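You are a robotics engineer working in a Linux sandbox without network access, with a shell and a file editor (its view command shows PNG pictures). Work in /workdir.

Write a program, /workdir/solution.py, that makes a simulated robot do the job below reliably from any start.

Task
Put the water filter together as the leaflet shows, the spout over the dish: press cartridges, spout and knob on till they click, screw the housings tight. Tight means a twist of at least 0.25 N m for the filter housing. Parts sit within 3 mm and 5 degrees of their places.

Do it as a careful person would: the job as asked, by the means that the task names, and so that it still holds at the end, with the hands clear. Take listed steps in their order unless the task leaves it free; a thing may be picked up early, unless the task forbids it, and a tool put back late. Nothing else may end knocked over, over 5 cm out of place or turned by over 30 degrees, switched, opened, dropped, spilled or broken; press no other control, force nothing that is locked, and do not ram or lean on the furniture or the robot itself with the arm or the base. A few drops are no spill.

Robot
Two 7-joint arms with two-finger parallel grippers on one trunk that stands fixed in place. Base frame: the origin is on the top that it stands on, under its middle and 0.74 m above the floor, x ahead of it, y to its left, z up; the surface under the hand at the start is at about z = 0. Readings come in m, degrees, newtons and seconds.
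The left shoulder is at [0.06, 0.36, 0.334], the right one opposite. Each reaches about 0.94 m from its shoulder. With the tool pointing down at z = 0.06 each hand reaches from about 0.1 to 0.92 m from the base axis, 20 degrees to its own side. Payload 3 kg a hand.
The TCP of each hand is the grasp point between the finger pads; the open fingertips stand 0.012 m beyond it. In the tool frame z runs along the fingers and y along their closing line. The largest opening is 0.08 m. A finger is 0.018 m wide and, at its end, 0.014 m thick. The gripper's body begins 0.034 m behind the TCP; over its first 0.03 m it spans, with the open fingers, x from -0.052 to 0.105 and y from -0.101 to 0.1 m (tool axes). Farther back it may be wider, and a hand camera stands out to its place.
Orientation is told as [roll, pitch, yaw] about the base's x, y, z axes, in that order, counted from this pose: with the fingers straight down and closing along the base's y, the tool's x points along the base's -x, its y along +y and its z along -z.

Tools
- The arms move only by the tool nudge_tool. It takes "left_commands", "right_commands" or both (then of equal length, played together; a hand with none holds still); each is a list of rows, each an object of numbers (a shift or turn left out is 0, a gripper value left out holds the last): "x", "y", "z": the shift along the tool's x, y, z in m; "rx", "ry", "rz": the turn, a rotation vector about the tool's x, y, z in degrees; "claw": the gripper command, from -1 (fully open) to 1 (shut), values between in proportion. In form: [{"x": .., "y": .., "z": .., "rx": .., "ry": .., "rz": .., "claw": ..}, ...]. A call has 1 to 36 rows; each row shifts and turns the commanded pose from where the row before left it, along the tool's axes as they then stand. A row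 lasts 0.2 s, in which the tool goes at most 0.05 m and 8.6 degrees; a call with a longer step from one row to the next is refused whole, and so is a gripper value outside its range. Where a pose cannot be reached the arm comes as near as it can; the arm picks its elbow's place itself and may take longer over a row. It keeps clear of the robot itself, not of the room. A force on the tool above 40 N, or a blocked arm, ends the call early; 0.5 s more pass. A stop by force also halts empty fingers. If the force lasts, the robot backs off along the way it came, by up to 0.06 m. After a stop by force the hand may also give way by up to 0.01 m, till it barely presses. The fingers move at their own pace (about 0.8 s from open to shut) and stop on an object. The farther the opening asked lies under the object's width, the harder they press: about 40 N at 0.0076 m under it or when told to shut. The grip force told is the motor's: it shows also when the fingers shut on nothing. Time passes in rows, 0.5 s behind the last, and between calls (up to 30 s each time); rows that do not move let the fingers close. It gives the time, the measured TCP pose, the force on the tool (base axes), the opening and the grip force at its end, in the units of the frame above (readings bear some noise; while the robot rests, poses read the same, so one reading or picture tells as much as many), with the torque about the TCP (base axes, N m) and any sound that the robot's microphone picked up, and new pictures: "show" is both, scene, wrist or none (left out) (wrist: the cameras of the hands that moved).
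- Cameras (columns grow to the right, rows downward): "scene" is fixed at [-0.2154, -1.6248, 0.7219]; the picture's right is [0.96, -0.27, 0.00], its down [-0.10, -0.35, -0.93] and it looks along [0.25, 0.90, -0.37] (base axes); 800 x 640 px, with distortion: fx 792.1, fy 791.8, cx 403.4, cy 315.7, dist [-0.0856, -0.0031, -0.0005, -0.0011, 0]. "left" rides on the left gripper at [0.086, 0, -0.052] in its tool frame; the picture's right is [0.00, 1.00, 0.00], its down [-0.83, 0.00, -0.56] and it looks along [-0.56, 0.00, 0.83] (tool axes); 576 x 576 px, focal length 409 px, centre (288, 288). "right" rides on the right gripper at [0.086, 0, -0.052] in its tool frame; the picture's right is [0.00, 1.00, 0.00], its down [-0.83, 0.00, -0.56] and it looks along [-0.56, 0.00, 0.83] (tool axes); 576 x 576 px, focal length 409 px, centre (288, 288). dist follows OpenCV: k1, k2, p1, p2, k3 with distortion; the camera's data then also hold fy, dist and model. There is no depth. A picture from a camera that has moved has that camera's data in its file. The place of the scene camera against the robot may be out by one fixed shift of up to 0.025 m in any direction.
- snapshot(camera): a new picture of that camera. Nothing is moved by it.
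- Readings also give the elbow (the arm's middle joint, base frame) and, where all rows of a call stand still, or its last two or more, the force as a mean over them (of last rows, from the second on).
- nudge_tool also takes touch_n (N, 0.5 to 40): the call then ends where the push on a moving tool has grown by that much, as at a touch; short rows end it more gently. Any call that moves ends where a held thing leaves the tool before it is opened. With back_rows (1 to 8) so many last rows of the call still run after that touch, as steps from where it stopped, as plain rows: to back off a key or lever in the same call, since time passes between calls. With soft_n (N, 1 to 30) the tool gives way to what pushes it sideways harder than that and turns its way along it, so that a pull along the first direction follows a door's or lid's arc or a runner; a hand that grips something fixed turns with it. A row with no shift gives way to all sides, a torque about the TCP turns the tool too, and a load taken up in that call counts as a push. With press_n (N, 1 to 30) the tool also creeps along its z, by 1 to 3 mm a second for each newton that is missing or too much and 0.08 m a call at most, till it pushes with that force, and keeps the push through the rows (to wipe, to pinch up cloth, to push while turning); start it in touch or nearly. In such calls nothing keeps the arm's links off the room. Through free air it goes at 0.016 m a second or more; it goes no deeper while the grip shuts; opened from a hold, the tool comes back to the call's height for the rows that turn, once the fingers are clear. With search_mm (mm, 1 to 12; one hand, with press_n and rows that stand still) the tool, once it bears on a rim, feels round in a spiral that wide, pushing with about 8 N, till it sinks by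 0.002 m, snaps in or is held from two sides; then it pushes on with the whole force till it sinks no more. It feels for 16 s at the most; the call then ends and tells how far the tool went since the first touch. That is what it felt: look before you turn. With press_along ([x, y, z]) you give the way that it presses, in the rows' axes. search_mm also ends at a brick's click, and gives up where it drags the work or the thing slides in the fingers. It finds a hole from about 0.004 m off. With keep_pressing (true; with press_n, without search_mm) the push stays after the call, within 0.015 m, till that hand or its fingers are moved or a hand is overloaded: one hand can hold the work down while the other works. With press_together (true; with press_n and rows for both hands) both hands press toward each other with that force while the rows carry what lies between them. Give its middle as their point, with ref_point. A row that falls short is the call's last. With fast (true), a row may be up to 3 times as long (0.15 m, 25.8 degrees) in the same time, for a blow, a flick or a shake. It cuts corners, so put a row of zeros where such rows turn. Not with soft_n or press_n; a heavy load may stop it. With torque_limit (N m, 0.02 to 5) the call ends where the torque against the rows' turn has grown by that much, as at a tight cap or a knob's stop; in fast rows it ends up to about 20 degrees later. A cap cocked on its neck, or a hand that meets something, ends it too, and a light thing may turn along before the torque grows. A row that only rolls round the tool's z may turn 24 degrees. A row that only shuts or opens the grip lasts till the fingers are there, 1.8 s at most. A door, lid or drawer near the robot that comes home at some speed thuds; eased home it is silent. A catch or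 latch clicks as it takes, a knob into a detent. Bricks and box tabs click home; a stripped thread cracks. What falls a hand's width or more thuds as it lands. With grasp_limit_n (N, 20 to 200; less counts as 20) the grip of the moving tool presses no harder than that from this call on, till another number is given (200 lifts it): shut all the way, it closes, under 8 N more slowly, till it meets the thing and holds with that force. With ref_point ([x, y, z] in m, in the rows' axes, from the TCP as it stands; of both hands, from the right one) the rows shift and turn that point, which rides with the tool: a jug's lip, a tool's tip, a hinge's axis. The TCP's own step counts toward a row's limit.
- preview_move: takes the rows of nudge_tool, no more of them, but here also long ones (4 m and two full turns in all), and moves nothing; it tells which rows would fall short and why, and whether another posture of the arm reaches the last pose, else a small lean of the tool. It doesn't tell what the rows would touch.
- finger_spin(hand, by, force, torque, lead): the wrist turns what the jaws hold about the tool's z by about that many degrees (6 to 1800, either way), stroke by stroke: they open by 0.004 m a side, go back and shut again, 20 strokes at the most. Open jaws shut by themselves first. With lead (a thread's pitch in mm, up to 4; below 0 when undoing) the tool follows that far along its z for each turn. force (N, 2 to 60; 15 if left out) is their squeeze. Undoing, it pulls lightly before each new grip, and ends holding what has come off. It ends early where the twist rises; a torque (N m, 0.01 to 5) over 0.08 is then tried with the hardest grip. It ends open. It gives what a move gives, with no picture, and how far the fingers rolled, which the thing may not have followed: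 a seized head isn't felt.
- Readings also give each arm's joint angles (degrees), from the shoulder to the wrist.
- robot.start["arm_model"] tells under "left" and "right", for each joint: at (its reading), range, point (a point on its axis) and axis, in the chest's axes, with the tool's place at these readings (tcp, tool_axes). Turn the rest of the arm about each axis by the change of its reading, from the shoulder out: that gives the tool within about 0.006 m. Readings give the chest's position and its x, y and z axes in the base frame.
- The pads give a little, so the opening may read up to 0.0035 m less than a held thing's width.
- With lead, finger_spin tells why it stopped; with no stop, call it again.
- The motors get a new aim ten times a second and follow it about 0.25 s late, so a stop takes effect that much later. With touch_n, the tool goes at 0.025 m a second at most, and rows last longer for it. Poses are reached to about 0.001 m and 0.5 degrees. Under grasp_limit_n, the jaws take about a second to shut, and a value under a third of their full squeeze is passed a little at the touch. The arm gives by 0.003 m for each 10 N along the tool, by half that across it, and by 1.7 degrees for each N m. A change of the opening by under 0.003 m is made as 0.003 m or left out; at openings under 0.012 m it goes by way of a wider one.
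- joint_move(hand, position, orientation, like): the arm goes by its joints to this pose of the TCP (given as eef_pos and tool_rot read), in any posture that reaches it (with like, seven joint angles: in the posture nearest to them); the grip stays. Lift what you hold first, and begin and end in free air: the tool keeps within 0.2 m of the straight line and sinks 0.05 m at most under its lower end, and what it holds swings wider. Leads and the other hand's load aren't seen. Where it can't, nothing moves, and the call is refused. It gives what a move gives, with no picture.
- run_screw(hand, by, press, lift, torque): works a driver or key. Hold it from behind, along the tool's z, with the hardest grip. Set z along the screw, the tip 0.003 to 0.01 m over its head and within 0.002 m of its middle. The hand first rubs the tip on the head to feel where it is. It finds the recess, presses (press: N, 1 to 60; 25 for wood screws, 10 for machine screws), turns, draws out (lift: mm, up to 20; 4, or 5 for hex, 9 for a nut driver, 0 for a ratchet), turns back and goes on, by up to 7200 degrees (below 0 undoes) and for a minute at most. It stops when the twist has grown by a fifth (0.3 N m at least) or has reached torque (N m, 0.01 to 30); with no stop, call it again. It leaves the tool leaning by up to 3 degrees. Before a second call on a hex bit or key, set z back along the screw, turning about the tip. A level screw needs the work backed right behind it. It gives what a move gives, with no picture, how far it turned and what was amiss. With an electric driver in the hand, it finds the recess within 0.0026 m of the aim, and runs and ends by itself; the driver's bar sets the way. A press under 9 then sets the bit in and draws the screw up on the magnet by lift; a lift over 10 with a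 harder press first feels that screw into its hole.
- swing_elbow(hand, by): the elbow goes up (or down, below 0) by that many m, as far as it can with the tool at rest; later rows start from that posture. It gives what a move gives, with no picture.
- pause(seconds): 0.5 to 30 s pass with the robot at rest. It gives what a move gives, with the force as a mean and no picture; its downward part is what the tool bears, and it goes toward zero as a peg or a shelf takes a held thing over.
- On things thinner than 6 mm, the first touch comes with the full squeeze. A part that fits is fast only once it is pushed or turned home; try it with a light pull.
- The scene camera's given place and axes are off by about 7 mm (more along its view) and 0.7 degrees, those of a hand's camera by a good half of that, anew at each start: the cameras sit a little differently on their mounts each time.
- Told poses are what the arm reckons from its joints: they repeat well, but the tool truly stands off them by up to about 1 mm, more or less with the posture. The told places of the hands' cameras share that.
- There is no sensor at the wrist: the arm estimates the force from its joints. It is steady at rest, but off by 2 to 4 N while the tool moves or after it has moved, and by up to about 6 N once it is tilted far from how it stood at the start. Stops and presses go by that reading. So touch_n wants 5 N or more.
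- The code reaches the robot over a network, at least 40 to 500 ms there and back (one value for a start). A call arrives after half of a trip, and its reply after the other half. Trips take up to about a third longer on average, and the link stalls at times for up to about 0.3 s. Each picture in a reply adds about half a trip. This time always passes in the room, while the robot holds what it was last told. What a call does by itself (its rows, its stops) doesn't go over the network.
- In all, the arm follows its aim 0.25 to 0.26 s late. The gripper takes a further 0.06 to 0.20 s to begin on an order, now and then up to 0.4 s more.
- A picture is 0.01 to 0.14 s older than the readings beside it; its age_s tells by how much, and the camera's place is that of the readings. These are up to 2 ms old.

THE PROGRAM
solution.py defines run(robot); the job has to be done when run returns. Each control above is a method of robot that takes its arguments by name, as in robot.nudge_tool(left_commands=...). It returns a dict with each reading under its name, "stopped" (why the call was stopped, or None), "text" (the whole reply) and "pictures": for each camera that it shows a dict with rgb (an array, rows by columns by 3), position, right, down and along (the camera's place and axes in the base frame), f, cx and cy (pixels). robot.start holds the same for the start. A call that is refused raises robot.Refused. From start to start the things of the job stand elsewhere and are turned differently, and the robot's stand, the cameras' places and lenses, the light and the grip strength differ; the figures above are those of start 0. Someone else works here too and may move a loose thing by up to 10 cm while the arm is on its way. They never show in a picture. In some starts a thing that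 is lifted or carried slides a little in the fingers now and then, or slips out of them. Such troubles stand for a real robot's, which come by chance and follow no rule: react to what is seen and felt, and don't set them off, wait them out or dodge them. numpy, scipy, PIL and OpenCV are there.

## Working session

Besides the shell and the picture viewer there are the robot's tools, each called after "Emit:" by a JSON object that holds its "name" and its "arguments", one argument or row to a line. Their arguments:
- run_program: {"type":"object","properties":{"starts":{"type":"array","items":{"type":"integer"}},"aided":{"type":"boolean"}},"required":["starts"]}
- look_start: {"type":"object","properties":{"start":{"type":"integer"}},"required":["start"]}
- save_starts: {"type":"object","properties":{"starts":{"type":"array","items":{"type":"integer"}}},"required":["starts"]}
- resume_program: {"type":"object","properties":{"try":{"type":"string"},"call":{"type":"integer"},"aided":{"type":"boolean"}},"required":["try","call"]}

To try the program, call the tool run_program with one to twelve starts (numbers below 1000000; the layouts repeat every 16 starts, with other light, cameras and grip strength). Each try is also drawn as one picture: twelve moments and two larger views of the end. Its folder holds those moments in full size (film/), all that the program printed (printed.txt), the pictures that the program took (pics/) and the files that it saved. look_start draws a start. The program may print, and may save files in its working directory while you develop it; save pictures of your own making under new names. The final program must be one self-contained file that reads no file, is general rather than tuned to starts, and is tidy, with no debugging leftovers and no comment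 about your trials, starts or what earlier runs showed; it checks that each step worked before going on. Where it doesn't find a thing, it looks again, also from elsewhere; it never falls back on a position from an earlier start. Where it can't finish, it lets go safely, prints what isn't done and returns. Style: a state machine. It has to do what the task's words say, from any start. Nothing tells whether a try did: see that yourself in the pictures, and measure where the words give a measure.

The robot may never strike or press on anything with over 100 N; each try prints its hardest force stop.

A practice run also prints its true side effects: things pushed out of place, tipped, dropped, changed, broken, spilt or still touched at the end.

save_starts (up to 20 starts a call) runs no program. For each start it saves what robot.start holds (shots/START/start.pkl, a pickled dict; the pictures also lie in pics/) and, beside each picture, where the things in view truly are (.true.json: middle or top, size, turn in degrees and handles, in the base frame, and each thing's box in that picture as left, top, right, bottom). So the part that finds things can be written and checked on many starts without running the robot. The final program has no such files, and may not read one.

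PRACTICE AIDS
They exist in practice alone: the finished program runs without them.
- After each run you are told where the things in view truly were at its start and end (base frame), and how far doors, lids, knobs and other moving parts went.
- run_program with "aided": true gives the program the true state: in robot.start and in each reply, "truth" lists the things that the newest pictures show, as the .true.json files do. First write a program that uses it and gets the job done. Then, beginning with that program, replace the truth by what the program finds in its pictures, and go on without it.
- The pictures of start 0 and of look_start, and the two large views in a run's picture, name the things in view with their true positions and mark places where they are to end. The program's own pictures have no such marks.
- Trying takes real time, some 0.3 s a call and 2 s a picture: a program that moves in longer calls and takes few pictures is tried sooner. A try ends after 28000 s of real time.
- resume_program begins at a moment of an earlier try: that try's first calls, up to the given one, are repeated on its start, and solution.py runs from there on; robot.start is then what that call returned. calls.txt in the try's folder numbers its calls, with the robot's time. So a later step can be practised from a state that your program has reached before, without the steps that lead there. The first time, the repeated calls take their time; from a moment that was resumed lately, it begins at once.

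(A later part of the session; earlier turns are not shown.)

```bash
cd /workdir; cat src/66_planning.py
```

```text
# ---------------------------------------------------------------------------
# Planning what to move next, with which hand and where to.
# ---------------------------------------------------------------------------
AWKWARD = 6.5
STRADDLE = 0.05
HEADINGS = turn(2, np.arange(0, 360, 15))


@dataclass
class Target:
    """The poses at which a part may be let go, their costs, and from how far above it is lowered."""
    places: np.ndarray
    costs: np.ndarray
    hover: float
    seat: Seat = None


@dataclass
class Transfer:
    arm: Arm
    part: Thing
    tool: np.ndarray
    grip: Grip
    opening: float
    target: Target
    route: Route
    onward: Route


@dataclass
class Push:
    arm: Arm
    part: Thing
    tool: np.ndarray
    offset: np.ndarray
    route: Route
    opening: float = 0.0


@dataclass
class Tamp:
    arm: Arm
    part: Thing
    tool: np.ndarray
    seat: Seat
    route: Route
    opening: float = STRADDLE


def grip_frames(part):
    """The poses of the part that its grips refer to. A leaning ring is taken at its high side and levelled so."""
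    if part.shape is SPOUT:
        return part.pose[None]
    frames = respun(part.pose) @ HEADINGS
    if part.shape is not RING or not 0.5 < part.pose[2, 2] < 0.985:
        return frames
    walls = frames @ shift(0, *RING_WALL)
    walls = walls[np.argsort(-walls[:, 2, 3])[:3]]
    level = spin(2, np.arctan2(-walls[:, 0, 1], walls[:, 1, 1]))
    return moved(level, origin(walls) - 0.001 * UP) @ invert(shift(0, *RING_WALL))


def slid(part, offset):
    """Where a push leaves the part. The spout swings round to trail behind its hook."""
    if part.shape is not SPOUT:
        return moved(part.pose, offset)
    loop, angle = origin(part.pose @ SPOUT.loop), np.angle(complex(*part.pose[:2, 2]) / complex(*offset[:2]))
    swing = 2 * math.atan(math.tan(angle / 2) * math.exp(-length(offset) / 0.11)) - angle
    return moved(spin(2, swing) @ moved(part.pose, -loop), loop + offset)


def in_the_hook(part, tools):
    """The tools with their shut fingertips in the spout's hook, just above the table, and a cost for each."""
    tools = moved(tools, origin(part.pose @ SPOUT.loop) * [1, 1, 0] - origin(backed(tools, -0.008)))
    return moved(tools, (0.0015 - tips_height(tools, 0))[:, None] * UP), 0


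def behind(part, way, tools):
    """The tools with their shut fingertips near the middle of a cylinder's rear end, and a cost for each."""
    tools = moved(tools, part.middle - origin(backed(tools, -0.008)))
    balls = carry_balls(tools, hand_balls(0))
    axis = part.pose[:3, 2] * np.sign(part.pose[:3, 2] @ way)
    ahead = (balls[..., :3] - part.middle) @ axis
    off_axis = balls[..., :3] - part.middle - ahead[..., None] * axis
    hollow = part.shape is HOUSING and part.pose[:3, 2] @ way > 0
    middle, half_width = (part.shape.radius, 0.003) if hollow else (0, part.shape.radius)
    meets = np.abs(length(off_axis) - middle) < balls[..., 3] / 2 + half_width
    ahead = np.where(meets, ahead + balls[..., 3], -1)
    first = ahead > ahead.max(1, keepdims=True) - 0.001
    off_centre = length((off_axis * first[..., None]).sum(1) / first.sum(1)[:, None] * [1, 1, 0.3])
    back = part.shape.height / 2 + 0.006 + np.maximum(ahead.max(1), 0)
    return moved(tools, -back[:, None] * axis), 150 * off_centre


def release_width(grip):
    return min(grip.width + (0.01 if grip.fits else 0.024), 0.08)


def tightness(balls, tools, solids, offsets):
    """A cost for how closely the hand passes the solids at these poses, and shifted from them; infinite on contact."""
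    costs = np.zeros(len(tools))
    for offset in offsets:
        live = np.flatnonzero(np.isfinite(costs))
        gaps = clearance(solids, carry_balls(offset(tools[live]), balls), 0.015)
        costs[live] += np.where(gaps.min(-1, initial=1) > 0.0003, 0.04 * ((1 - gaps / 0.015) ** 2).sum(-1), np.inf)
    return costs


def from_above(top):
    return [lambda tools, rise=rise: moved(tools, rise * UP) for rise in (0, 0.012, top / 2, top)]


def backing_off():
    return [lambda tools, distance=distance: backed(tools, distance) for distance in (0, 0.02, RETREAT)]


def arm_costs(arm, tools, costs, solids, most=100):
    """Adds the strain of the best clear posture to the lowest costs; the others become infinite."""
    reach = length(origin(backed(tools, 0.207)) - arm.chain.shoulder)
    costs = np.where((reach > 0.18) & (reach < 0.8) & ~near_body(tools), costs, np.inf)
    best = np.argsort(costs + 4 * np.maximum(np.abs(reach - 0.52) - 0.15, 0))[:min(most, np.isfinite(costs).sum())]
    total = np.full(len(tools), np.inf)
    if len(best):
        postures = arm.chain.solve(tools[best], 30)
        strains = arm.chain.strain(postures)
        usable = np.isfinite(strains) & (strains <= np.sort(strains, 1)[:, 15:16])
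        usable[usable] = clearance(solids, arm.link_balls(postures[usable])).min(-1) > 0
        strains = np.where(usable, strains, np.inf)
        easiest = np.argsort(strains, 1)[:, :3]
        postures = np.nan_to_num(np.take_along_axis(postures, easiest[..., None], 1))
        entries = moved(tools[best], APPROACH * UP)
        way_out = np.stack([tools[best], entries, in_the_open(entries, 0)], 1)[:, None]
        on_the_way = arm.chain.strain(arm.chain.follow(postures, way_out)).max(-1)
        total[best] = costs[best] + np.maximum(np.take_along_axis(strains, easiest, 1), on_the_way).min(1)
    return total


def cheapest(costs, count):
    return np.argsort(costs)[:min(count, np.isfinite(costs).sum())]


class Planner:
    def __init__(self, world, arms):
        self.world, self.arms = world, arms
        self.failures, self.dice = [], np.random.default_rng(0)

    def solids(self, *without):
        return self.world.solids(*without) + self.world.bounds()

    def note_failure(self, arm, tool):
        self.failures.append((arm, tool))

    def bad_luck(self, arm, tools):
        """A cost for poses like those that have gone wrong."""
        costs = np.zeros(len(tools))
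        for failed_arm, failed in self.failures:
            if failed_arm is arm:
                near = length(origin(tools) - origin(failed)) < 0.02
                costs += 2 * (near & (length(turn_between(failed, tools)) < 0.4))
        return np.where(costs > 5, np.inf, costs)

    def effort(self, arm, tools):
        return self.bad_luck(arm, tools) + 0.4 * arm.parked + 0.1 * length(turn_between(arm.pose, tools))

    def route(self, arm, entry, end, balls, solids, start=None, posture=None, loaded=False):
        start, posture = (arm.pose, arm.posture) if start is None else (start, posture)
        best = find_route(arm, start, posture, entry, end, balls, solids)
        if best is None or not loaded and best.cost > 3:
            hop = find_hop(arm, start, posture, entry, end, balls, solids)
            if hop is not None and (best is None or hop.cost < best.cost):
                hop.cost += 3 * loaded
                return hop
        return best

    def way_home(self, arm):
        """The route to where the arm waits; from a tight spot, by way of a pose nearby that has one. Or None."""
        balls, solids = hand_balls(arm.width), self.solids()
        route = None if arm.stuck else self.route(arm, arm.park, arm.park, balls, solids)
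        if route:
            return route
        steps = self.dice.uniform(-1, 1, (150, 6)) * [0.12, 0.12, 0.05, 0.5, 0.5, 0.5] + [0, 0, 0.05, 0, 0, 0]
        paths = np.array([[moved(arm.pose @ small_motion(share * step * [0, 0, 0, 1, 1, 1]), share * step[:3])
                           for share in np.arange(1, 9) / 8] for step in steps])
        margin = min(clearance(solids, carry_balls(arm.pose, balls)).min(), 0) - 0.002
        postures, costs = follow_clear(arm, arm.posture, paths, balls, solids, margin)
        for i in np.flatnonzero(costs == 0)[:25]:
            route = self.route(arm, arm.park, arm.park, balls, solids, paths[i, -1], postures[i, -1])
            if route:
                return replace(route, legs=[paths[i]] + route.legs)
        return None

    def ways_to(self, arms, tools, costs, rise, width, solids):
        """Yields an arm, a pose and the route to so far above it, the best first."""
        options = [(cost, arm, tool) for arm in arms for cost, tool in zip(arm_costs(
            arm, tools, costs + self.effort(arm, tools), solids), tools) if np.isfinite(cost)]
        for _, arm, tool in sorted(options, key=lambda option: option[0])[:14]:
            route = self.route(arm, moved(tool, rise * UP), tool, hand_balls(width), solids)
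            if route:
                yield arm, tool, route

    def viewpoint(self, arms, point, distance, leans, taken=()):
        """An arm, its pose and its route for a clear view of the point, unlike the views already taken; or None."""
        solids = self.solids()
        heading, lean, back = grid(np.arange(0, 360, 30), (0, 17, 34, 51, 68), (1, 1.35))
        rotations = turn(2, heading) @ turn(1, lean) @ TOOL_DOWN
        cameras = rotations @ Camera.MOUNT
        eyes = point - (back * distance)[:, None] * cameras[:, :3, 2]
        tools = moved(rotations, eyes - origin(cameras))
        hidden = [any(solid.hides(eye, point[None], 0.06)[0] for solid in solids) for eye in eyes]
        costs = 8.0 * np.array(hidden) + 4 * ~np.isin(lean, leans) + 4 * (back > 1)
        costs += 5 * tightness(hand_balls(0.08) + [0, 0, 0, 0.015], tools, solids, backing_off())
        for view in taken:
            costs += 4 * np.exp(-length(turn_between(view.tool, tools)) ** 2)
            costs += 4 * np.exp(-(length(eyes - origin(view.pose)) / (0.35 * distance)) ** 2)
        return next(self.ways_to(arms, tools, costs, 0, 0.08, solids), None)

    # Where a part may go.

    def spots(self, part, room, solids):
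        """Free places on the table, spread out, the handiest first."""
        middle = origin(self.world.base.pose)
        points = np.stack(grid(np.arange(0.19, 0.62, 0.02), middle[1] + np.arange(-0.42, 0.53, 0.02), [0.015]), -1)
        solids = [solid for solid in solids if solid is not TABLE] + self.world.ghosts(None)
        gaps = clearance(solids, np.insert(points, 3, 0, 1), 0.16)
        reach = length(from_column(points))
        costs = 2 * length(points - part.middle) + length(points - middle) + 25 * np.maximum(room + 0.04 - gaps, 0)
        costs += 8 * np.maximum(points[:, 0] - middle[0] - 0.12, 0)  # From back there a part may roll out of reach.
        costs = np.where((gaps > room) & (reach > 0.32) & (reach < 0.62), costs, np.inf)
        chosen = []
        while len(chosen) < 8 and np.isfinite(costs).any():
            i = costs.argmin()
            chosen.append((points[i] * [1, 1, 0], costs[i]))
            costs[length(points - points[i]) < 0.1] = np.inf
        return chosen

    def on_table(self, part, lies, room, solids):
        """The target of setting the part down in the open in one of these ways (pose, cost), best its head near."""
        spots = self.spots(part, room, solids)
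        places = np.reshape([moved(HEADINGS @ lie, spot) for spot, _ in spots for lie, _ in lies], (-1, 4, 4))
        costs = np.repeat([cost + extra for _, cost in spots for _, extra in lies], len(HEADINGS))
        if part.shape is not SPOUT:
            head_away = (places[:, :3, 2] * unit(from_column(origin(places)))).sum(1)
            costs = costs + 2 * np.maximum(head_away + 0.3, 0)
        return Target(places, costs, 0.035)

    def fallbacks(self, part, solids):
        """For a part that can't be brought to its target: the open table, then the place that it came from."""
        yield self.on_table(part, [(UPRIGHT, 0)] + [(lie, 1) for lie, _ in part.shape.lies], 0.07, solids)
        yield Target(part.pose[None], np.zeros(1), 0.035)

    def at_seat(self, seat):
        pose = moved(self.world.seat_pose(seat), seat.let_go * UP)
        places = pose[None] if seat.shape is SPOUT else pose @ HEADINGS
        return Target(places, np.zeros(len(places)), seat.hover, seat)

    def taken(self, part, target, without):
        """Whether another loose part lies in the way down to the seat."""
        solids = [solid for other in self.world.loose() if other not in (part, *without) for solid in other.solids]
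        poses = moved(target.places[0], np.linspace(-target.seat.let_go, target.hover, 8)[:, None] * UP)
        return clearance(solids, carry_balls(poses, part.shape.balls)).min() < 0

    # How to hold it at both ends.

    def picks(self, part, grips, solids):
        """The grips that the hand has room for, as arrays: grip's index, tool's pose, opening, cost."""
        poses = grip_frames(part)
        lifted = carry_balls(moved(part.pose, np.arange(0.006, 0.06, 0.006)[:, None] * UP), part.shape.balls)
        free = clearance(solids, lifted).min() > -0.005 or self.world.stuck_on(part) is not None
        solids, rows = solids + part.solids * (part.shape is SPOUT), []
        for i, grip in enumerate(grips):
            tools = poses @ grip.tool
            usable = (tools[:, 2, 2] < 0.05) & free
            for extra, opening in zip((0, 0.6), grip.openings):
                live = np.flatnonzero(usable)
                costs = tightness(hand_balls(opening), tools[live], solids, from_above(APPROACH)) if len(live) else []
                rows += [(i, tools[k], opening, grip.cost + extra + cost + 3 * abs(tools[k, 2, 1]))
                         for k, cost in zip(live, costs) if np.isfinite(cost)]
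                usable[live[np.isfinite(costs)]] = False
        return [np.array(column) for column in zip(*rows)]

    def placings(self, arm, part, hold, grip, target, solids):
        """The cost of each of the target's places for a part that is held so (the tool's pose in its frame)."""
        tools = target.places @ hold
        costs = target.costs + self.bad_luck(arm, tools) + np.where(tools[:, 2, 2] < 0.1, 0, np.inf)
        costs += np.where(grip.stands | (target.places[:, 2, 2] < 0.8), 0, np.inf)
        costs += 8 * np.maximum(tools[:, 2, 2] + 0.5, 0) * (part.shape is not SPOUT)
        for width, offsets in ((grip.width, from_above(target.hover)), (release_width(grip), backing_off())):
            live = np.isfinite(costs)
            costs[live] += tightness(hand_balls(width), tools[live], solids, offsets)
        if target.seat and part.shape is HOUSING:
            costs += tightness(hand_balls(grip.width + 0.008), tools, solids, from_above(0.02)).max()
        return arm_costs(arm, tools, costs, solids)

    def carry_route(self, arm, part, hold, grip, target, costs, solids, start=None, posture=None):
        """The best place for the held part and the route there, or None."""
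        tools = target.places @ hold
        balls = np.vstack([hand_balls(grip.width), carry_balls(invert(hold), part.shape.balls)])
        now = arm.pose if start is None else start
        costs = costs + 0.3 * length(turn_between(now, tools))
        found = []
        for i in cheapest(costs, 10):
            route = self.route(arm, moved(tools[i], target.hover * UP), tools[i], balls, solids, start, posture, True)
            if route is not None:
                found.append((costs[i] + route.cost, target.places[i], route))
                if len(found) > 2 or found[-1][0] < 2 * costs[i] + 1:
                    break
        return min(found, key=lambda entry: entry[0])[1:] if found else None

    def transfer(self, part, target, without, routed=True, limit=np.inf):
        """The best way to bring the part to the target, or None. Unless routed, tells only whether there is room."""
        solids = self.solids(part, *without)
        grips = [grip for grip in GRIPS[part.shape] if grip.fits or not target.seat]
        picks = self.picks(part, grips, solids)
        if not picks or not len(target.places) or target.seat and self.taken(part, target, without):
            return None
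        indices, tools, openings, costs = picks
        placing, options = {}, []
        for arm in self.arms:
            fetching = arm_costs(arm, tools, costs + self.effort(arm, tools), solids, 250)
            usable = 0
            for i in dict.fromkeys(indices[cheapest(fetching, len(fetching))]):
                placing[arm, i] = self.placings(arm, part, grips[i].tool, grips[i], target, solids)
                if np.isfinite(placing[arm, i]).any():
                    if not routed:
                        return True
                    options += [(fetching[k] + placing[arm, i].min() + 0.3 * rank, arm, k)
                                for rank, k in enumerate(cheapest(np.where(indices == i, fetching, np.inf), 5))]
                    usable += 1
                    if usable > 6:
                        break
        options = sorted((option for option in options if option[0] < limit), key=lambda option: option[0])
        for _, arm, k in options[:20]:
            grip, lifted = grips[indices[k]], moved(tools[k], APPROACH * UP)
            route = self.route(arm, lifted, tools[k], hand_balls(openings[k]), solids + part.solids)
            if route is None:
                continue
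            posture = arm.chain.follow(route.posture, straight(tools[k], lifted, 3))[-1]
            costs = placing[arm, indices[k]]
            found = self.carry_route(arm, part, grip.tool, grip, target, costs, solids, lifted, posture)
            if found:
                return Transfer(arm, part, tools[k], grip, openings[k], target, route, found[1])
        return None

    # What can be done with a part.

    def tamp(self, ring, seat, without):
        """Presses down a ring that sticks round its neck, with one finger on its high side."""
        solids = self.solids(ring, *without)
        tools = self.world.seat_pose(seat) @ HEADINGS @ shift(z=RING.height + 0.012) @ TOOL_DOWN
        costs = 4 * np.abs(tools[:, :2, 0] @ unit(ring.pose[:2, 2]))
        costs += tightness(hand_balls(STRADDLE + 0.002), tools, solids, from_above(APPROACH))
        for arm, tool, route in self.ways_to(self.arms, moved(tools, 0.028 * UP), costs, APPROACH, STRADDLE, solids):
            return Tamp(arm, ring, tool, seat, route)
        return None

    def advance(self, part, without=(), routed=True):
        """Fits an upright part; stands a lying one up; lays one down that stands on its head."""
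        if part.shape is RING and self.world.stuck_on(part):
            return self.tamp(part, self.world.stuck_on(part), without)
        if upright(part.pose):
            plans = (self.transfer(part, self.at_seat(seat), without, routed) for seat in self.world.seats_for(part))
            return next((plan for plan in plans if plan), None)
        if part.pose[2, 2] < -0.8:
            lies = [(part.shape.lying, 0)] + [(part.shape.leaning(90 + lean), 2) for lean in (25, -25)]
        else:
            lies = [(UPRIGHT, 0)] + [(part.shape.leaning(lean), 2) for lean in (25, -25) if part.shape in (KNOB, DISH)]
        target = self.on_table(part, lies, 0.065, self.solids(part, *without))
        limit = np.inf if part.set_aside or part.shape is SPOUT else AWKWARD
        return self.transfer(part, target, without, routed, limit)

    def set_aside(self, part, without=(), routed=True):
        """Moves a part into the open, lying as it does."""
        if part.set_aside > 3:
            return None
        pose = part.pose if part.shape is SPOUT else respun(part.pose)
        lie = max((lie for lie, _ in part.shape.lies), key=lambda lie: lie[2, :3] @ pose[2, :3])
        stands = upright(part.pose) and part.shape is not SPOUT
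        room = 0.045 + (part.shape.radius if stands else part.shape.height / 2)
        return self.transfer(part, self.on_table(part, [(lie, 0)], room, self.solids(*without)), without, routed)

    def push(self, part, without=(), routed=True, farthest=0.3, most_skew=15):
        """Slides a lying part till there is room to take it: a cylinder along its axis, the spout by its hook."""
        if part.shape.height < 0.05 or abs(part.pose[2, 2]) > 0.3 or part.set_aside > 6:
            return None
        solids, probe = self.solids(part, *without), Thing(part.shape)
        axis = unit(part.pose[:3, 2] * [1, 1, 0])
        if part.shape is SPOUT:
            ways = [way for way in HEADINGS[::2, :3, 0] if way @ axis > -0.1]
        else:
            lines = (axis, *self.world.base.pose[:3, :2].T)
            ways = [side * way for way in lines for side in (1, -1) if abs(way @ axis) > np.cos(np.radians(most_skew))]
        for distance in np.arange(0.03, farthest, 0.02):
            for way in list(ways):
                probe.put(slid(part, distance * way))
                ends = moved(np.stack([probe.pose, slid(part, (distance + 0.015) * way)]), 0.004 * UP)
                blocked = clearance(solids, carry_balls(ends, part.shape.balls)).min() < -0.004
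                if blocked or probe.middle[0] < 0.08 or abs(probe.middle[1] - self.world.base.middle[1]) > 0.52:
                    ways = [other for other in ways if other is not way]
                elif self.can_take(probe, solids):
                    plan = self.pushing(part, way, distance + (0.025 if part.shape is SPOUT else 0.015), solids)
                    if plan:
                        return plan
                    ways = [other for other in ways if other is not way]
        return None

    def pushing(self, part, way, distance, solids):
        """The best way to slide the part so far."""
        lean, azimuth, roll = grid((0, 15, 30, 42, 52, 60), np.arange(0, 360, 22.5), np.arange(0, 360, 22.5))
        tools = turn(2, np.degrees(math.atan2(way[1], way[0])) + azimuth) @ turn(1, lean) @ turn(2, roll) @ TOOL_DOWN
        tools = tools[(lean > 0) | (azimuth == 0)]
        tools, costs = in_the_hook(part, tools) if part.shape is SPOUT else behind(part, way, tools)
        along = [lambda tools, share=share: moved(tools, share * distance * way) for share in np.linspace(0.1, 1, 10)]
        costs += (tightness(hand_balls(0), tools, solids + part.solids, from_above(APPROACH))
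                  + tightness(hand_balls(0), tools, solids, along) / 3 + 3 * (1 + tools[:, 2, 2]))
        for arm, tool, route in self.ways_to(self.arms, tools, costs, APPROACH, 0, solids + part.solids):
            stroke = line(tool, moved(tool, distance * way))
            _, blocked = follow_clear(arm, route.posture, stroke[None], PALM, solids, 0)
            if not blocked[0]:
                return Push(arm, part, tool, (distance + 0.006) * way, route)
        return None

    # Which of them comes next.

    def can_take(self, part, solids):
        picks = self.picks(part, GRIPS[part.shape], solids)
        return bool(picks) and any(np.isfinite(arm_costs(arm, picks[1], picks[3], solids)).any() for arm in self.arms)

    def shut_in(self, part):
        """Whether the parts that are fitted before it would leave the hands no room to take it."""
        return not self.can_take(part, self.solids(*self.world.loose()) + self.world.ghosts(part))

    def in_the_way(self, part, action):
        """The fewest loose parts that must go before the action can be done; None if that wouldn't help."""
        others = sorted((other for other in self.world.loose() if other is not part),
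                        key=lambda other: -length(other.middle - part.middle))
        if not action(part, others, False):
            return None
        for other in list(others):
            rest = [kept for kept in others if kept is not other]
            others = rest if action(part, rest, False) else others
        return others[::-1]

    def free_up(self, part, actions, depth=2):
        """The first of the actions that can be done, or else the first step toward making room for one."""
        for action in actions:
            plan = action(part)
            if not plan and depth:
                plans = (self.free_up(other, (self.set_aside, self.push), depth - 1)
                         for other in self.in_the_way(part, action) or [])
                plan = next((plan for plan in plans if plan), None)
            if plan:
                return plan
        return None

    def next_plan(self):
        """Parts that would get shut in come first. Long and skew pushes, which may turn a part, are last resorts."""
        clearing = (self.set_aside, partial(self.push, farthest=0.08), self.push, partial(self.push, most_skew=37))
        due = self.world.due()
        if due[0].shape is not RING:
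            for part in self.world.loose():
                plan = self.shut_in(part) and self.free_up(part, clearing)
                if plan:
                    return plan
        due.sort(key=lambda part: (not upright(part.pose), length(part.middle - self.world.base.middle)))
        plans = itertools.chain((self.advance(part) for part in due),
                                (self.free_up(part, (self.advance, *clearing)) for part in due))
        return next((plan for plan in plans if plan), None)
```

```bash
cd /workdir; cat src/00_head.py src/45_shapes.py src/64_grips.py
```

```text
"""Puts a three-stage water filter together with two arms."""
import itertools
import math
from dataclasses import dataclass, replace
from enum import Enum, auto
from functools import cached_property, partial

import cv2
import numpy as np
from scipy.ndimage import map_coordinates
from scipy.spatial import ConvexHull
from scipy.spatial.transform import Rotation
# ---------------------------------------------------------------------------
# The things on the table. A part's frame lies in the middle of the end that
# goes down when it is fitted, with z up along its axis.
# ---------------------------------------------------------------------------
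DECK, NECK_TOP = 0.030, 0.0525
NECKS = [(0.008, y) for y in (0.140, 0.055, -0.030)]
LABELS = [(-0.041, y) for _, y in NECKS]
RECESS, SPOUT_POST, KNOB_POST = (-0.021, -0.102), (0.034, -0.102), (0.020, -0.158)
UPRIGHT = np.eye(4)
MIXES = {"red": (1, -0.5, -0.5), "green": (-0.5, 1, -0.5), "blue": (-1, 0, 1), "wood": (1, 0, -1),
         "white": GREY, "black": tuple(-share for share in GREY), "busy": GREY}


def rectangle(x, y, z, half_x, half_y):
    return [(x + i * half_x, y + j * half_y, z) for i, j in ((-1, -1), (1, -1), (1, 1), (-1, 1))]


def chamfered(radius, height, foot, head):
    """The profile of a cylinder whose rims are cut back by so much."""
    return [(0, 0), (radius - foot, 0), (radius, foot), (radius, height - head), (radius - head, height), (0, height)]


class Shape:
    """What a thing looks like: its colour cue, its solids and the ways it can lie (pose, headings)."""

    def __init__(self, name, cue, solids, lies):
        self.name, self.cue, self.solids, self.lies = name, cue, solids, lies
        self.mix, self.signed, self.shiny = MIXES[cue], cue not in ("busy", "white"), False
        self.contrast, self.tolerance = 6 if cue in ("white", "black", "busy") else 10, 0.0006
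        corners = np.vstack([solid.corners for solid in solids])
        self.middle = (corners.min(0) + corners.max(0)) / 2

    def creases(self, eye):
        """The lines in view that lie within the outline."""
        return []


class Fixture(Shape):
    """A shape whose outline is a fixed set of lines."""

    def __init__(self, name, cue, solids, headings, lines, inside, outside):
        super().__init__(name, cue, solids, [(UPRIGHT, headings)])
        self.signed, self.lines = False, joined(lines)
        self.inside, self.outside = joined(inside)[0], joined(outside)[0]

    def probes(self, lie):
        """Points that bear the shape's cue, and points round it that don't."""
        return self.inside, self.outside

    def outline(self, eye):
        return self.lines


class Round(Shape):
    """A turned shape.

    Its profile runs in (radius, z) from the inside of its foot outward, up and inward.
    Seams are circles that show on its flank; plate is the radius of one on its top.
    """

    def __init__(self, name, cue, profile, rolls=True, seams=(), plate=None):
        self.profile, self.seams, self.plate = np.array(profile, float), seams, plate
        self.radius, self.height = self.profile.max(0).tolist()
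        self.flipped = shift(z=self.height) @ turn(0, 180)
        self.lying = shift(z=self.radius) @ turn(1, 90) @ shift(z=-self.height / 2)
        super().__init__(name, cue, [post(0, 0, 0, self.height, self.radius)],
                         [(UPRIGHT, [0])] + [(self.lying, range(0, 180, 10))] * rolls)
        size = min(self.radius, self.height / 2)
        spread = circle(0, 0, 0, self.radius - size, 1 if size == self.radius else 24)
        levels = np.linspace(size, self.height - size, 1 + math.ceil((self.height - 2 * size) / size * 1.5))
        self.balls = np.array([(x, y, z, size) for x, y, _ in spread for z in levels])

    def leaning(self, degrees):
        """The pose in which it leans by that much on one of its rims."""
        pose = turn(1, degrees)
        return moved(pose, -carry(pose, self.solids[0].corners)[:, 2].min() * UP)

    def probes(self, lie):
        if lie is self.lying:
            inside = [trace(rectangle(0, 0, self.radius, self.height / 2 - 0.004, self.radius * share), 0.008)
                      for share in (0.2, 0.75)]
            outside = [trace(rectangle(0, 0, self.radius, self.height / 2 + 0.009, self.radius + 0.007), 0.008)]
        elif lie is self.flipped or self.profile[0, 0] > 0:
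            inside = [trace(circle(0, 0, self.height, self.radius - 0.0025), 0.006)]
            outside = [trace(circle(0, 0, self.height, self.radius + step), 0.01) for step in (-0.013, 0.008)]
        else:
            inside = [trace(circle(0, 0, z, self.radius * share), 0.008)
                      for z, share in ((self.height, 0.3), (self.height, 0.75), (self.height / 2, 0.6))]
            outside = [trace(circle(0, 0, self.height, self.radius + 0.008), 0.008)]
        return joined(inside)[0], joined(outside)[0]

    @cached_property
    def outward(self):
        return circle(0, 0, 0, 1, max(24, round(1600 * self.radius)))

    def outline(self, eye):
        """The rims and flanks that part the faces turned to the eye from the others."""
        out, lines = self.outward, []
        radii, heights = self.profile.T
        facing = ((out @ eye - radii[:-1, None]) * np.diff(heights)[:, None]
                  - ((eye[2] - heights[:-1]) * np.diff(radii))[:, None]) > 0
        for i in range(int(radii[0] == 0), len(facing)):
            if not (self.plate and eye[2] > self.height and heights[i] == self.height):
                way = facing[i - 1].astype(int) - facing[i]
                rim, along = out * radii[i] + UP * heights[i], np.cross(UP, out) * way[:, None]
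                lines.append((rim[way != 0], along[way != 0]))
            if heights[i + 1] - heights[i] > 0.004 and np.hypot(*eye[:2]) > radii[i] * 1.05:
                for side in (1, -1):
                    angle = math.atan2(eye[1], eye[0]) + side * math.acos(radii[i] / np.hypot(*eye[:2]))
                    ends = [(radii[i] * math.cos(angle), radii[i] * math.sin(angle), z) for z in heights[i:i + 2]]
                    lines.append(trace(ends[::-side], 0.003, closed=False))
        return joined(lines)

    def creases(self, eye):
        out = self.outward
        front = out[out @ eye > self.radius]
        lines = [(front * radius + UP * z, np.cross(UP, front)) for radius, z in self.seams
                 if 0.003 < z < self.height - 0.003 or (eye[2] - z) * (z - self.height / 2) > 0]
        if self.plate and eye[2] > self.height:
            lines += [(out * self.plate + UP * self.height, np.cross(UP, out))] * 2
        return lines


class Grille(Round):
    """The dish with its slots, which run along x."""

    def __init__(self, dish):
        super().__init__(dish.name, dish.cue, dish.profile, plate=dish.plate)
        end = circle(0, 0, self.height, 0.00125, 12)[np.arange(-3, 4)]
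        self.slots = [np.vstack([end + (half, 0, 0), (end + (half, 0, 0)) * [-1, -1, 1]]) + (0, 0.0058 * row, 0)
                      for row, half in enumerate((0.0101, 0.0153, 0.0179, 0.0187, 0.0179, 0.0153, 0.0101), -3)]
        self.marks = [trace(slot, 0.003) for slot in self.slots]

    def creases(self, eye):
        return super().creases(eye) + self.marks


class Spout(Shape):
    """A collar and a bent tube; the hook points along -x."""

    def __init__(self):
        self.radius, self.height, self.gauge, self.loop = 0.013, 0.15, 0.004, shift(-0.028, 0, 0.118)
        self.collar = Round("collar", "busy", chamfered(self.radius, 0.04, 0.0005, 0.0015))
        self.tube = trace(self.spine(5), 0.003, False)
        spine = self.spine(30)
        lying = [shift(-0.075, 0, 0.013) @ turn(1, 93.6) @ turn(2, side) for side in (90, -90)]
        super().__init__("spout", "busy", self.collar.solids + [rod(a, b, 0.0045) for a, b in zip(spine, spine[1:])],
                         [(lie, range(0, 360, 5)) for lie in lying] + [(UPRIGHT, range(0, 360, 15))])
        self.shiny, self.tolerance = True, 0.001
        self.balls = np.vstack([self.collar.balls, np.insert(self.tube[0][::3], 3, self.gauge, 1)])

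    def spine(self, step):
        """The tube's middle line, with a corner every so many degrees of the hook."""
        hook = origin(self.loop @ turn(1, -np.arange(0, 181, step)) @ shift(0.028))
        return np.vstack([[0, 0, 0.04], hook, hook[-1] - 0.01 * UP])

    def probes(self, lie):
        points, along = (column[::3] for column in self.tube)
        across = np.cross(along, [0, 1, 0]) if lie[2, 2] < 0.5 else np.array([0, 1, 0])
        collar = np.array([(x, 0, z) for x in (-0.007, 0.007) for z in (0.005, 0.015, 0.025, 0.035)])
        outside = [points + 0.013 * across, points - 0.013 * across, collar * [3.2, 1, 1]]
        return carry(lie, np.vstack([points, collar])), carry(lie, np.vstack(outside))

    def outline(self, eye):
        points, along = self.tube
        across = unit(np.cross(along, eye - points)) * self.gauge
        clear = np.abs((unit(eye - points) * along).sum(1)) < 0.93
        flanks = [((points + side * across)[clear], -side * along[clear]) for side in (1, -1)]
        points, along = joined([self.collar.outline(eye)] + flanks)
        shown = ~np.any([solid.hides(eye, points, 0.02) for solid in self.solids], 0)
        return points[shown], along[shown]


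def on_leaflet(*spots):
    """Points of the leaflet's slanted face, given across it and up it."""
    return [(up * 0.5, across, up * 0.866) for across, up in spots]


BASE = Fixture(
    "base", "white",
    [box((-0.058, 0.058), (-0.185, 0.185), (0, DECK)), box((-0.013, 0.013), (-0.208, 0.208), (0, 0.007)),
     post(*SPOUT_POST, DECK, 0.0503, 0.006), post(*KNOB_POST, DECK, 0.044, 0.005)]
    + [post(*neck, DECK, NECK_TOP, 0.0235) for neck in NECKS],
    range(-60, 61, 2),
    [trace(rectangle(0, 0, DECK, 0.058, 0.185), 0.008), trace(circle(*RECESS, DECK, 0.0293, 72), 0.006)]
    + [trace(rectangle(*label, DECK, 0.0097, 0.025), 0.006) for label in LABELS]
    + [trace(circle(*neck, NECK_TOP, 0.020, 72), 0.005) for neck in NECKS],
    [trace(rectangle(0, 0, DECK, 0.05, 0.177), 0.03)], [trace(rectangle(0, 0, DECK, 0.07, 0.2), 0.03)])
DECK_TOP = box((-0.054, 0.054), (-0.181, 0.181), (DECK - 0.001, DECK))
DECK_MARKS = [post(*RECESS, 0.022, DECK, 0.031)] + [
    box((x - 0.011, x + 0.011), (y - 0.026, y + 0.026), (DECK - 0.001, DECK)) for x, y in LABELS]
RULES = ([trace(on_leaflet((-0.202, up), (0.202, up)), 0.012, False) for up in (0.001, 0.010, 0.097, 0.185)]
         + [trace(on_leaflet((y, 0.010), (y, 0.185)), 0.012, False)
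            for y in (-0.21, -0.202, -0.0675, 0.0675, 0.202, 0.21)])
LEAFLET = Fixture(
    "leaflet", "busy", [Solid([(x, y, z) for y in (-0.21, 0.21) for x, z in ((0, 0), (0.153, 0.265), (0.193, 0))])],
    range(-45, 46, 1), RULES, RULES + [trace(on_leaflet((-0.19, 0.045), (0.19, 0.045)), 0.012, False)],
    [trace([(-0.014, -0.21, 0), (-0.014, 0.21, 0)], 0.012, False)]
    + [trace(on_leaflet((y, 0), (y, 0.15)), 0.012, False) for y in (-0.225, 0.225)])
REST = Fixture(
    "spout rest", "wood",
    [box((-0.045, 0.045), (-0.035, 0.035), (0, 0.008)), box((-0.025, 0.025), (-0.006, 0.006), (0, 0.028))],
    range(0, 180, 6), [trace(rectangle(0, 0, 0.008, 0.045, 0.035), 0.005)],
    [trace(rectangle(0, 0, 0.008, 0.04, 0.03), 0.01)], [trace(rectangle(0, 0, 0.008, 0.051, 0.041), 0.01)])

RING = Round("seal ring", "red", [(0.0249, 0), (0.0293, 0), (0.0293, 0.008), (0.0249, 0.008), (0.0249, 0)], rolls=False)
CARTRIDGES = [Round(f"{colour} cartridge", colour, chamfered(0.0171, 0.085, 0.0008, 0.0006),
                    seams=[(0.0167, 0.0004), (0.0167, 0.0847)]) for colour in ("white", "black", "green")]
HOUSING = Round("housing", "blue", chamfered(0.0282, 0.098, 0.0001, 0.0022), seams=[(0.028, 0.016), (0.028, 0.09)])
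DISH = Round("dish", "busy", chamfered(0.028, 0.02, 0.001, 0.001), plate=0.025)
DISH.lies.append((DISH.flipped, [0]))  # Of its plain underside, only the rim stands out.
GRILLE = Grille(DISH)
KNOB = Round("knob", "blue", chamfered(0.0145, 0.026, 0.0002, 0.002))
SPOUT = Spout()
# ---------------------------------------------------------------------------
# The ways to hold each part.
# ---------------------------------------------------------------------------
@dataclass(eq=False)
class Grip:
    """The tool's pose in the part's frame, the width it holds, and whether the part can be fitted or stood up so."""
    tool: np.ndarray
    width: float
    cost: float
    fits: bool = False
    stands: bool = True

    @property
    def openings(self):
        return min(self.width + 0.022, 0.08), self.width + 0.009


def both_ways(place, tilt, width, cost, fits=False, azimuth=0):
    """Two grips at a place, the hand leaning by the tilt toward -x, with the camera toward the foot or away from it."""
    tool = turn(2, azimuth) @ shift(*place) @ turn(1, -tilt) @ TOOL_DOWN
    return [Grip(tool, width, cost, fits), Grip(tool @ turn(2, 180), width, cost + 0.3 * (tilt > 40), fits)]


def side_grips(shape, heights, tilts, width, lift=0.002, cost=0.0, azimuth=0):
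    """Grips across a lying part that leave the palm clear of it; the first height and tilt are the best."""
    grips = [grip for i, z in enumerate(heights) for tilt in tilts for grip in both_ways(
        (-lift, 0, z), tilt, width, cost + 0.15 * i + abs(tilt - tilts[0]) / 120, azimuth=azimuth)]
    return [grip for grip in grips if clearance(shape.solids, carry_balls(grip.tool, PALM)).min() > -0.002]


RING_WALL = (0.0265, 0.004)


def ring_grips():
    """Across the ring's wall, the fingertips just clear of the table."""
    return [grip for tilt, z in ((0, 0.016), (12, 0.0175), (25, 0.0165), (40, 0.0168))
            for side in ((1, -1) if tilt else (1,))
            for grip in both_ways((0, RING_WALL[0], z), side * tilt, 0.005, tilt / 10, tilt < 20)]


def spout_grips():
    """From the top when it stands; across the collar, tube or hook, as deep as the table allows, when it lies."""
    grips = both_ways((-0.002, 0, 0.125), 0, 0.008, 0, True)
    grips[0].cost += 3  # The hook would hide the collar from the camera.
    grips += side_grips(SPOUT, (0.122, 0.1), (-20, 20, -40, -60), 0.008, 0, 2.0)
    for azimuth, (lie, _) in zip((-90, 90), SPOUT.lies):
        across = (side_grips(SPOUT, [0.02], (90, 100, 80, 110, 70, 122, 135), 0.026, 0.003, 1.0, azimuth)
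                  + side_grips(SPOUT, (0.09, 0.105, 0.072, 0.054), (80, 70, 90), 0.008, 0.002, 0, azimuth))
        for roll in (-10, 10):
            across += side_grips(SPOUT, [0.02], (90, 105, 120), 0.026, 0.003, 2.0, azimuth + roll)
        for bend in (30, 60, 75, 90, 105, 120, 150):
            spot = lie @ SPOUT.loop @ turn(1, -bend) @ shift(0.028)
            plumb = moved(spin(2, math.atan2(spot[1, 2], spot[0, 2])), origin(spot) + 0.002 * UP) @ TOOL_DOWN
            for half, tilt in itertools.product((0, 180), (0, 14, -14)):
                tool = invert(lie) @ plumb @ turn(2, half) @ turn(1, tilt)
                across.append(Grip(tool, 0.008, 2 + bend / 100 + abs(tilt) / 30, stands=False))
        for grip in across:
            lift = 0.0012 - tips_height(lie @ grip.tool, 0.03)
            grips.append(grip)
            if lift > 0:
                shallow = invert(lie) @ shift(z=lift) @ lie @ grip.tool
                grips.append(replace(grip, tool=shallow, cost=grip.cost + 60 * lift))
    return grips


def cylinder_grips(shape):
    width, top = 2 * shape.radius, shape.height
    if shape in (DISH, KNOB):
        low = 0.0215 if shape is DISH else 0.017
        grips = [grip for tilt in (0, 10, 20, 32, 45, 58) for grip in both_ways(
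            (0, 0, max(low, tilt / 2300) + (tilt > 0) * 0.002), tilt, width, tilt / 30, tilt < 40)]
        return grips + side_grips(shape, [top / 2], (90, 70, 110, 45, 135), width, 0.003, 1.0) + [
            Grip(shape.flipped @ grip.tool, width, grip.cost + 1) for grip in grips]
    if shape is HOUSING:
        grips = both_ways((0, 0, top - 0.006), 0, width - 0.001, 0, True)[:1]
    else:
        grips = (both_ways((0, 0, top - 0.0335), 0, width, 0, True)[:1]
                 + both_ways((0, 0, top - 0.018), 0, width, 1.5, True)[:1]
                 + both_ways((0, 0, top - 0.018), 20, width, 2, True))
    heights = (top - 0.016, top - 0.03, top / 2, 0.03, 0.016)
    by_the_ends = [grip for inset, cost in ((0.008, 2), (0.002, 3))
                   for z, tilts in ((top - inset, (40, 30)), (inset, (140, 150)))
                   for grip in side_grips(shape, [z], tilts, width, 0.004, cost)]
    return grips + side_grips(shape, heights, (48, 60, 75, 90, 105, 120, 132), width) + by_the_ends


GRIPS = {RING: ring_grips(), SPOUT: spout_grips(),
         **{shape: cylinder_grips(shape) for shape in [HOUSING, DISH, KNOB] + CARTRIDGES}}
```

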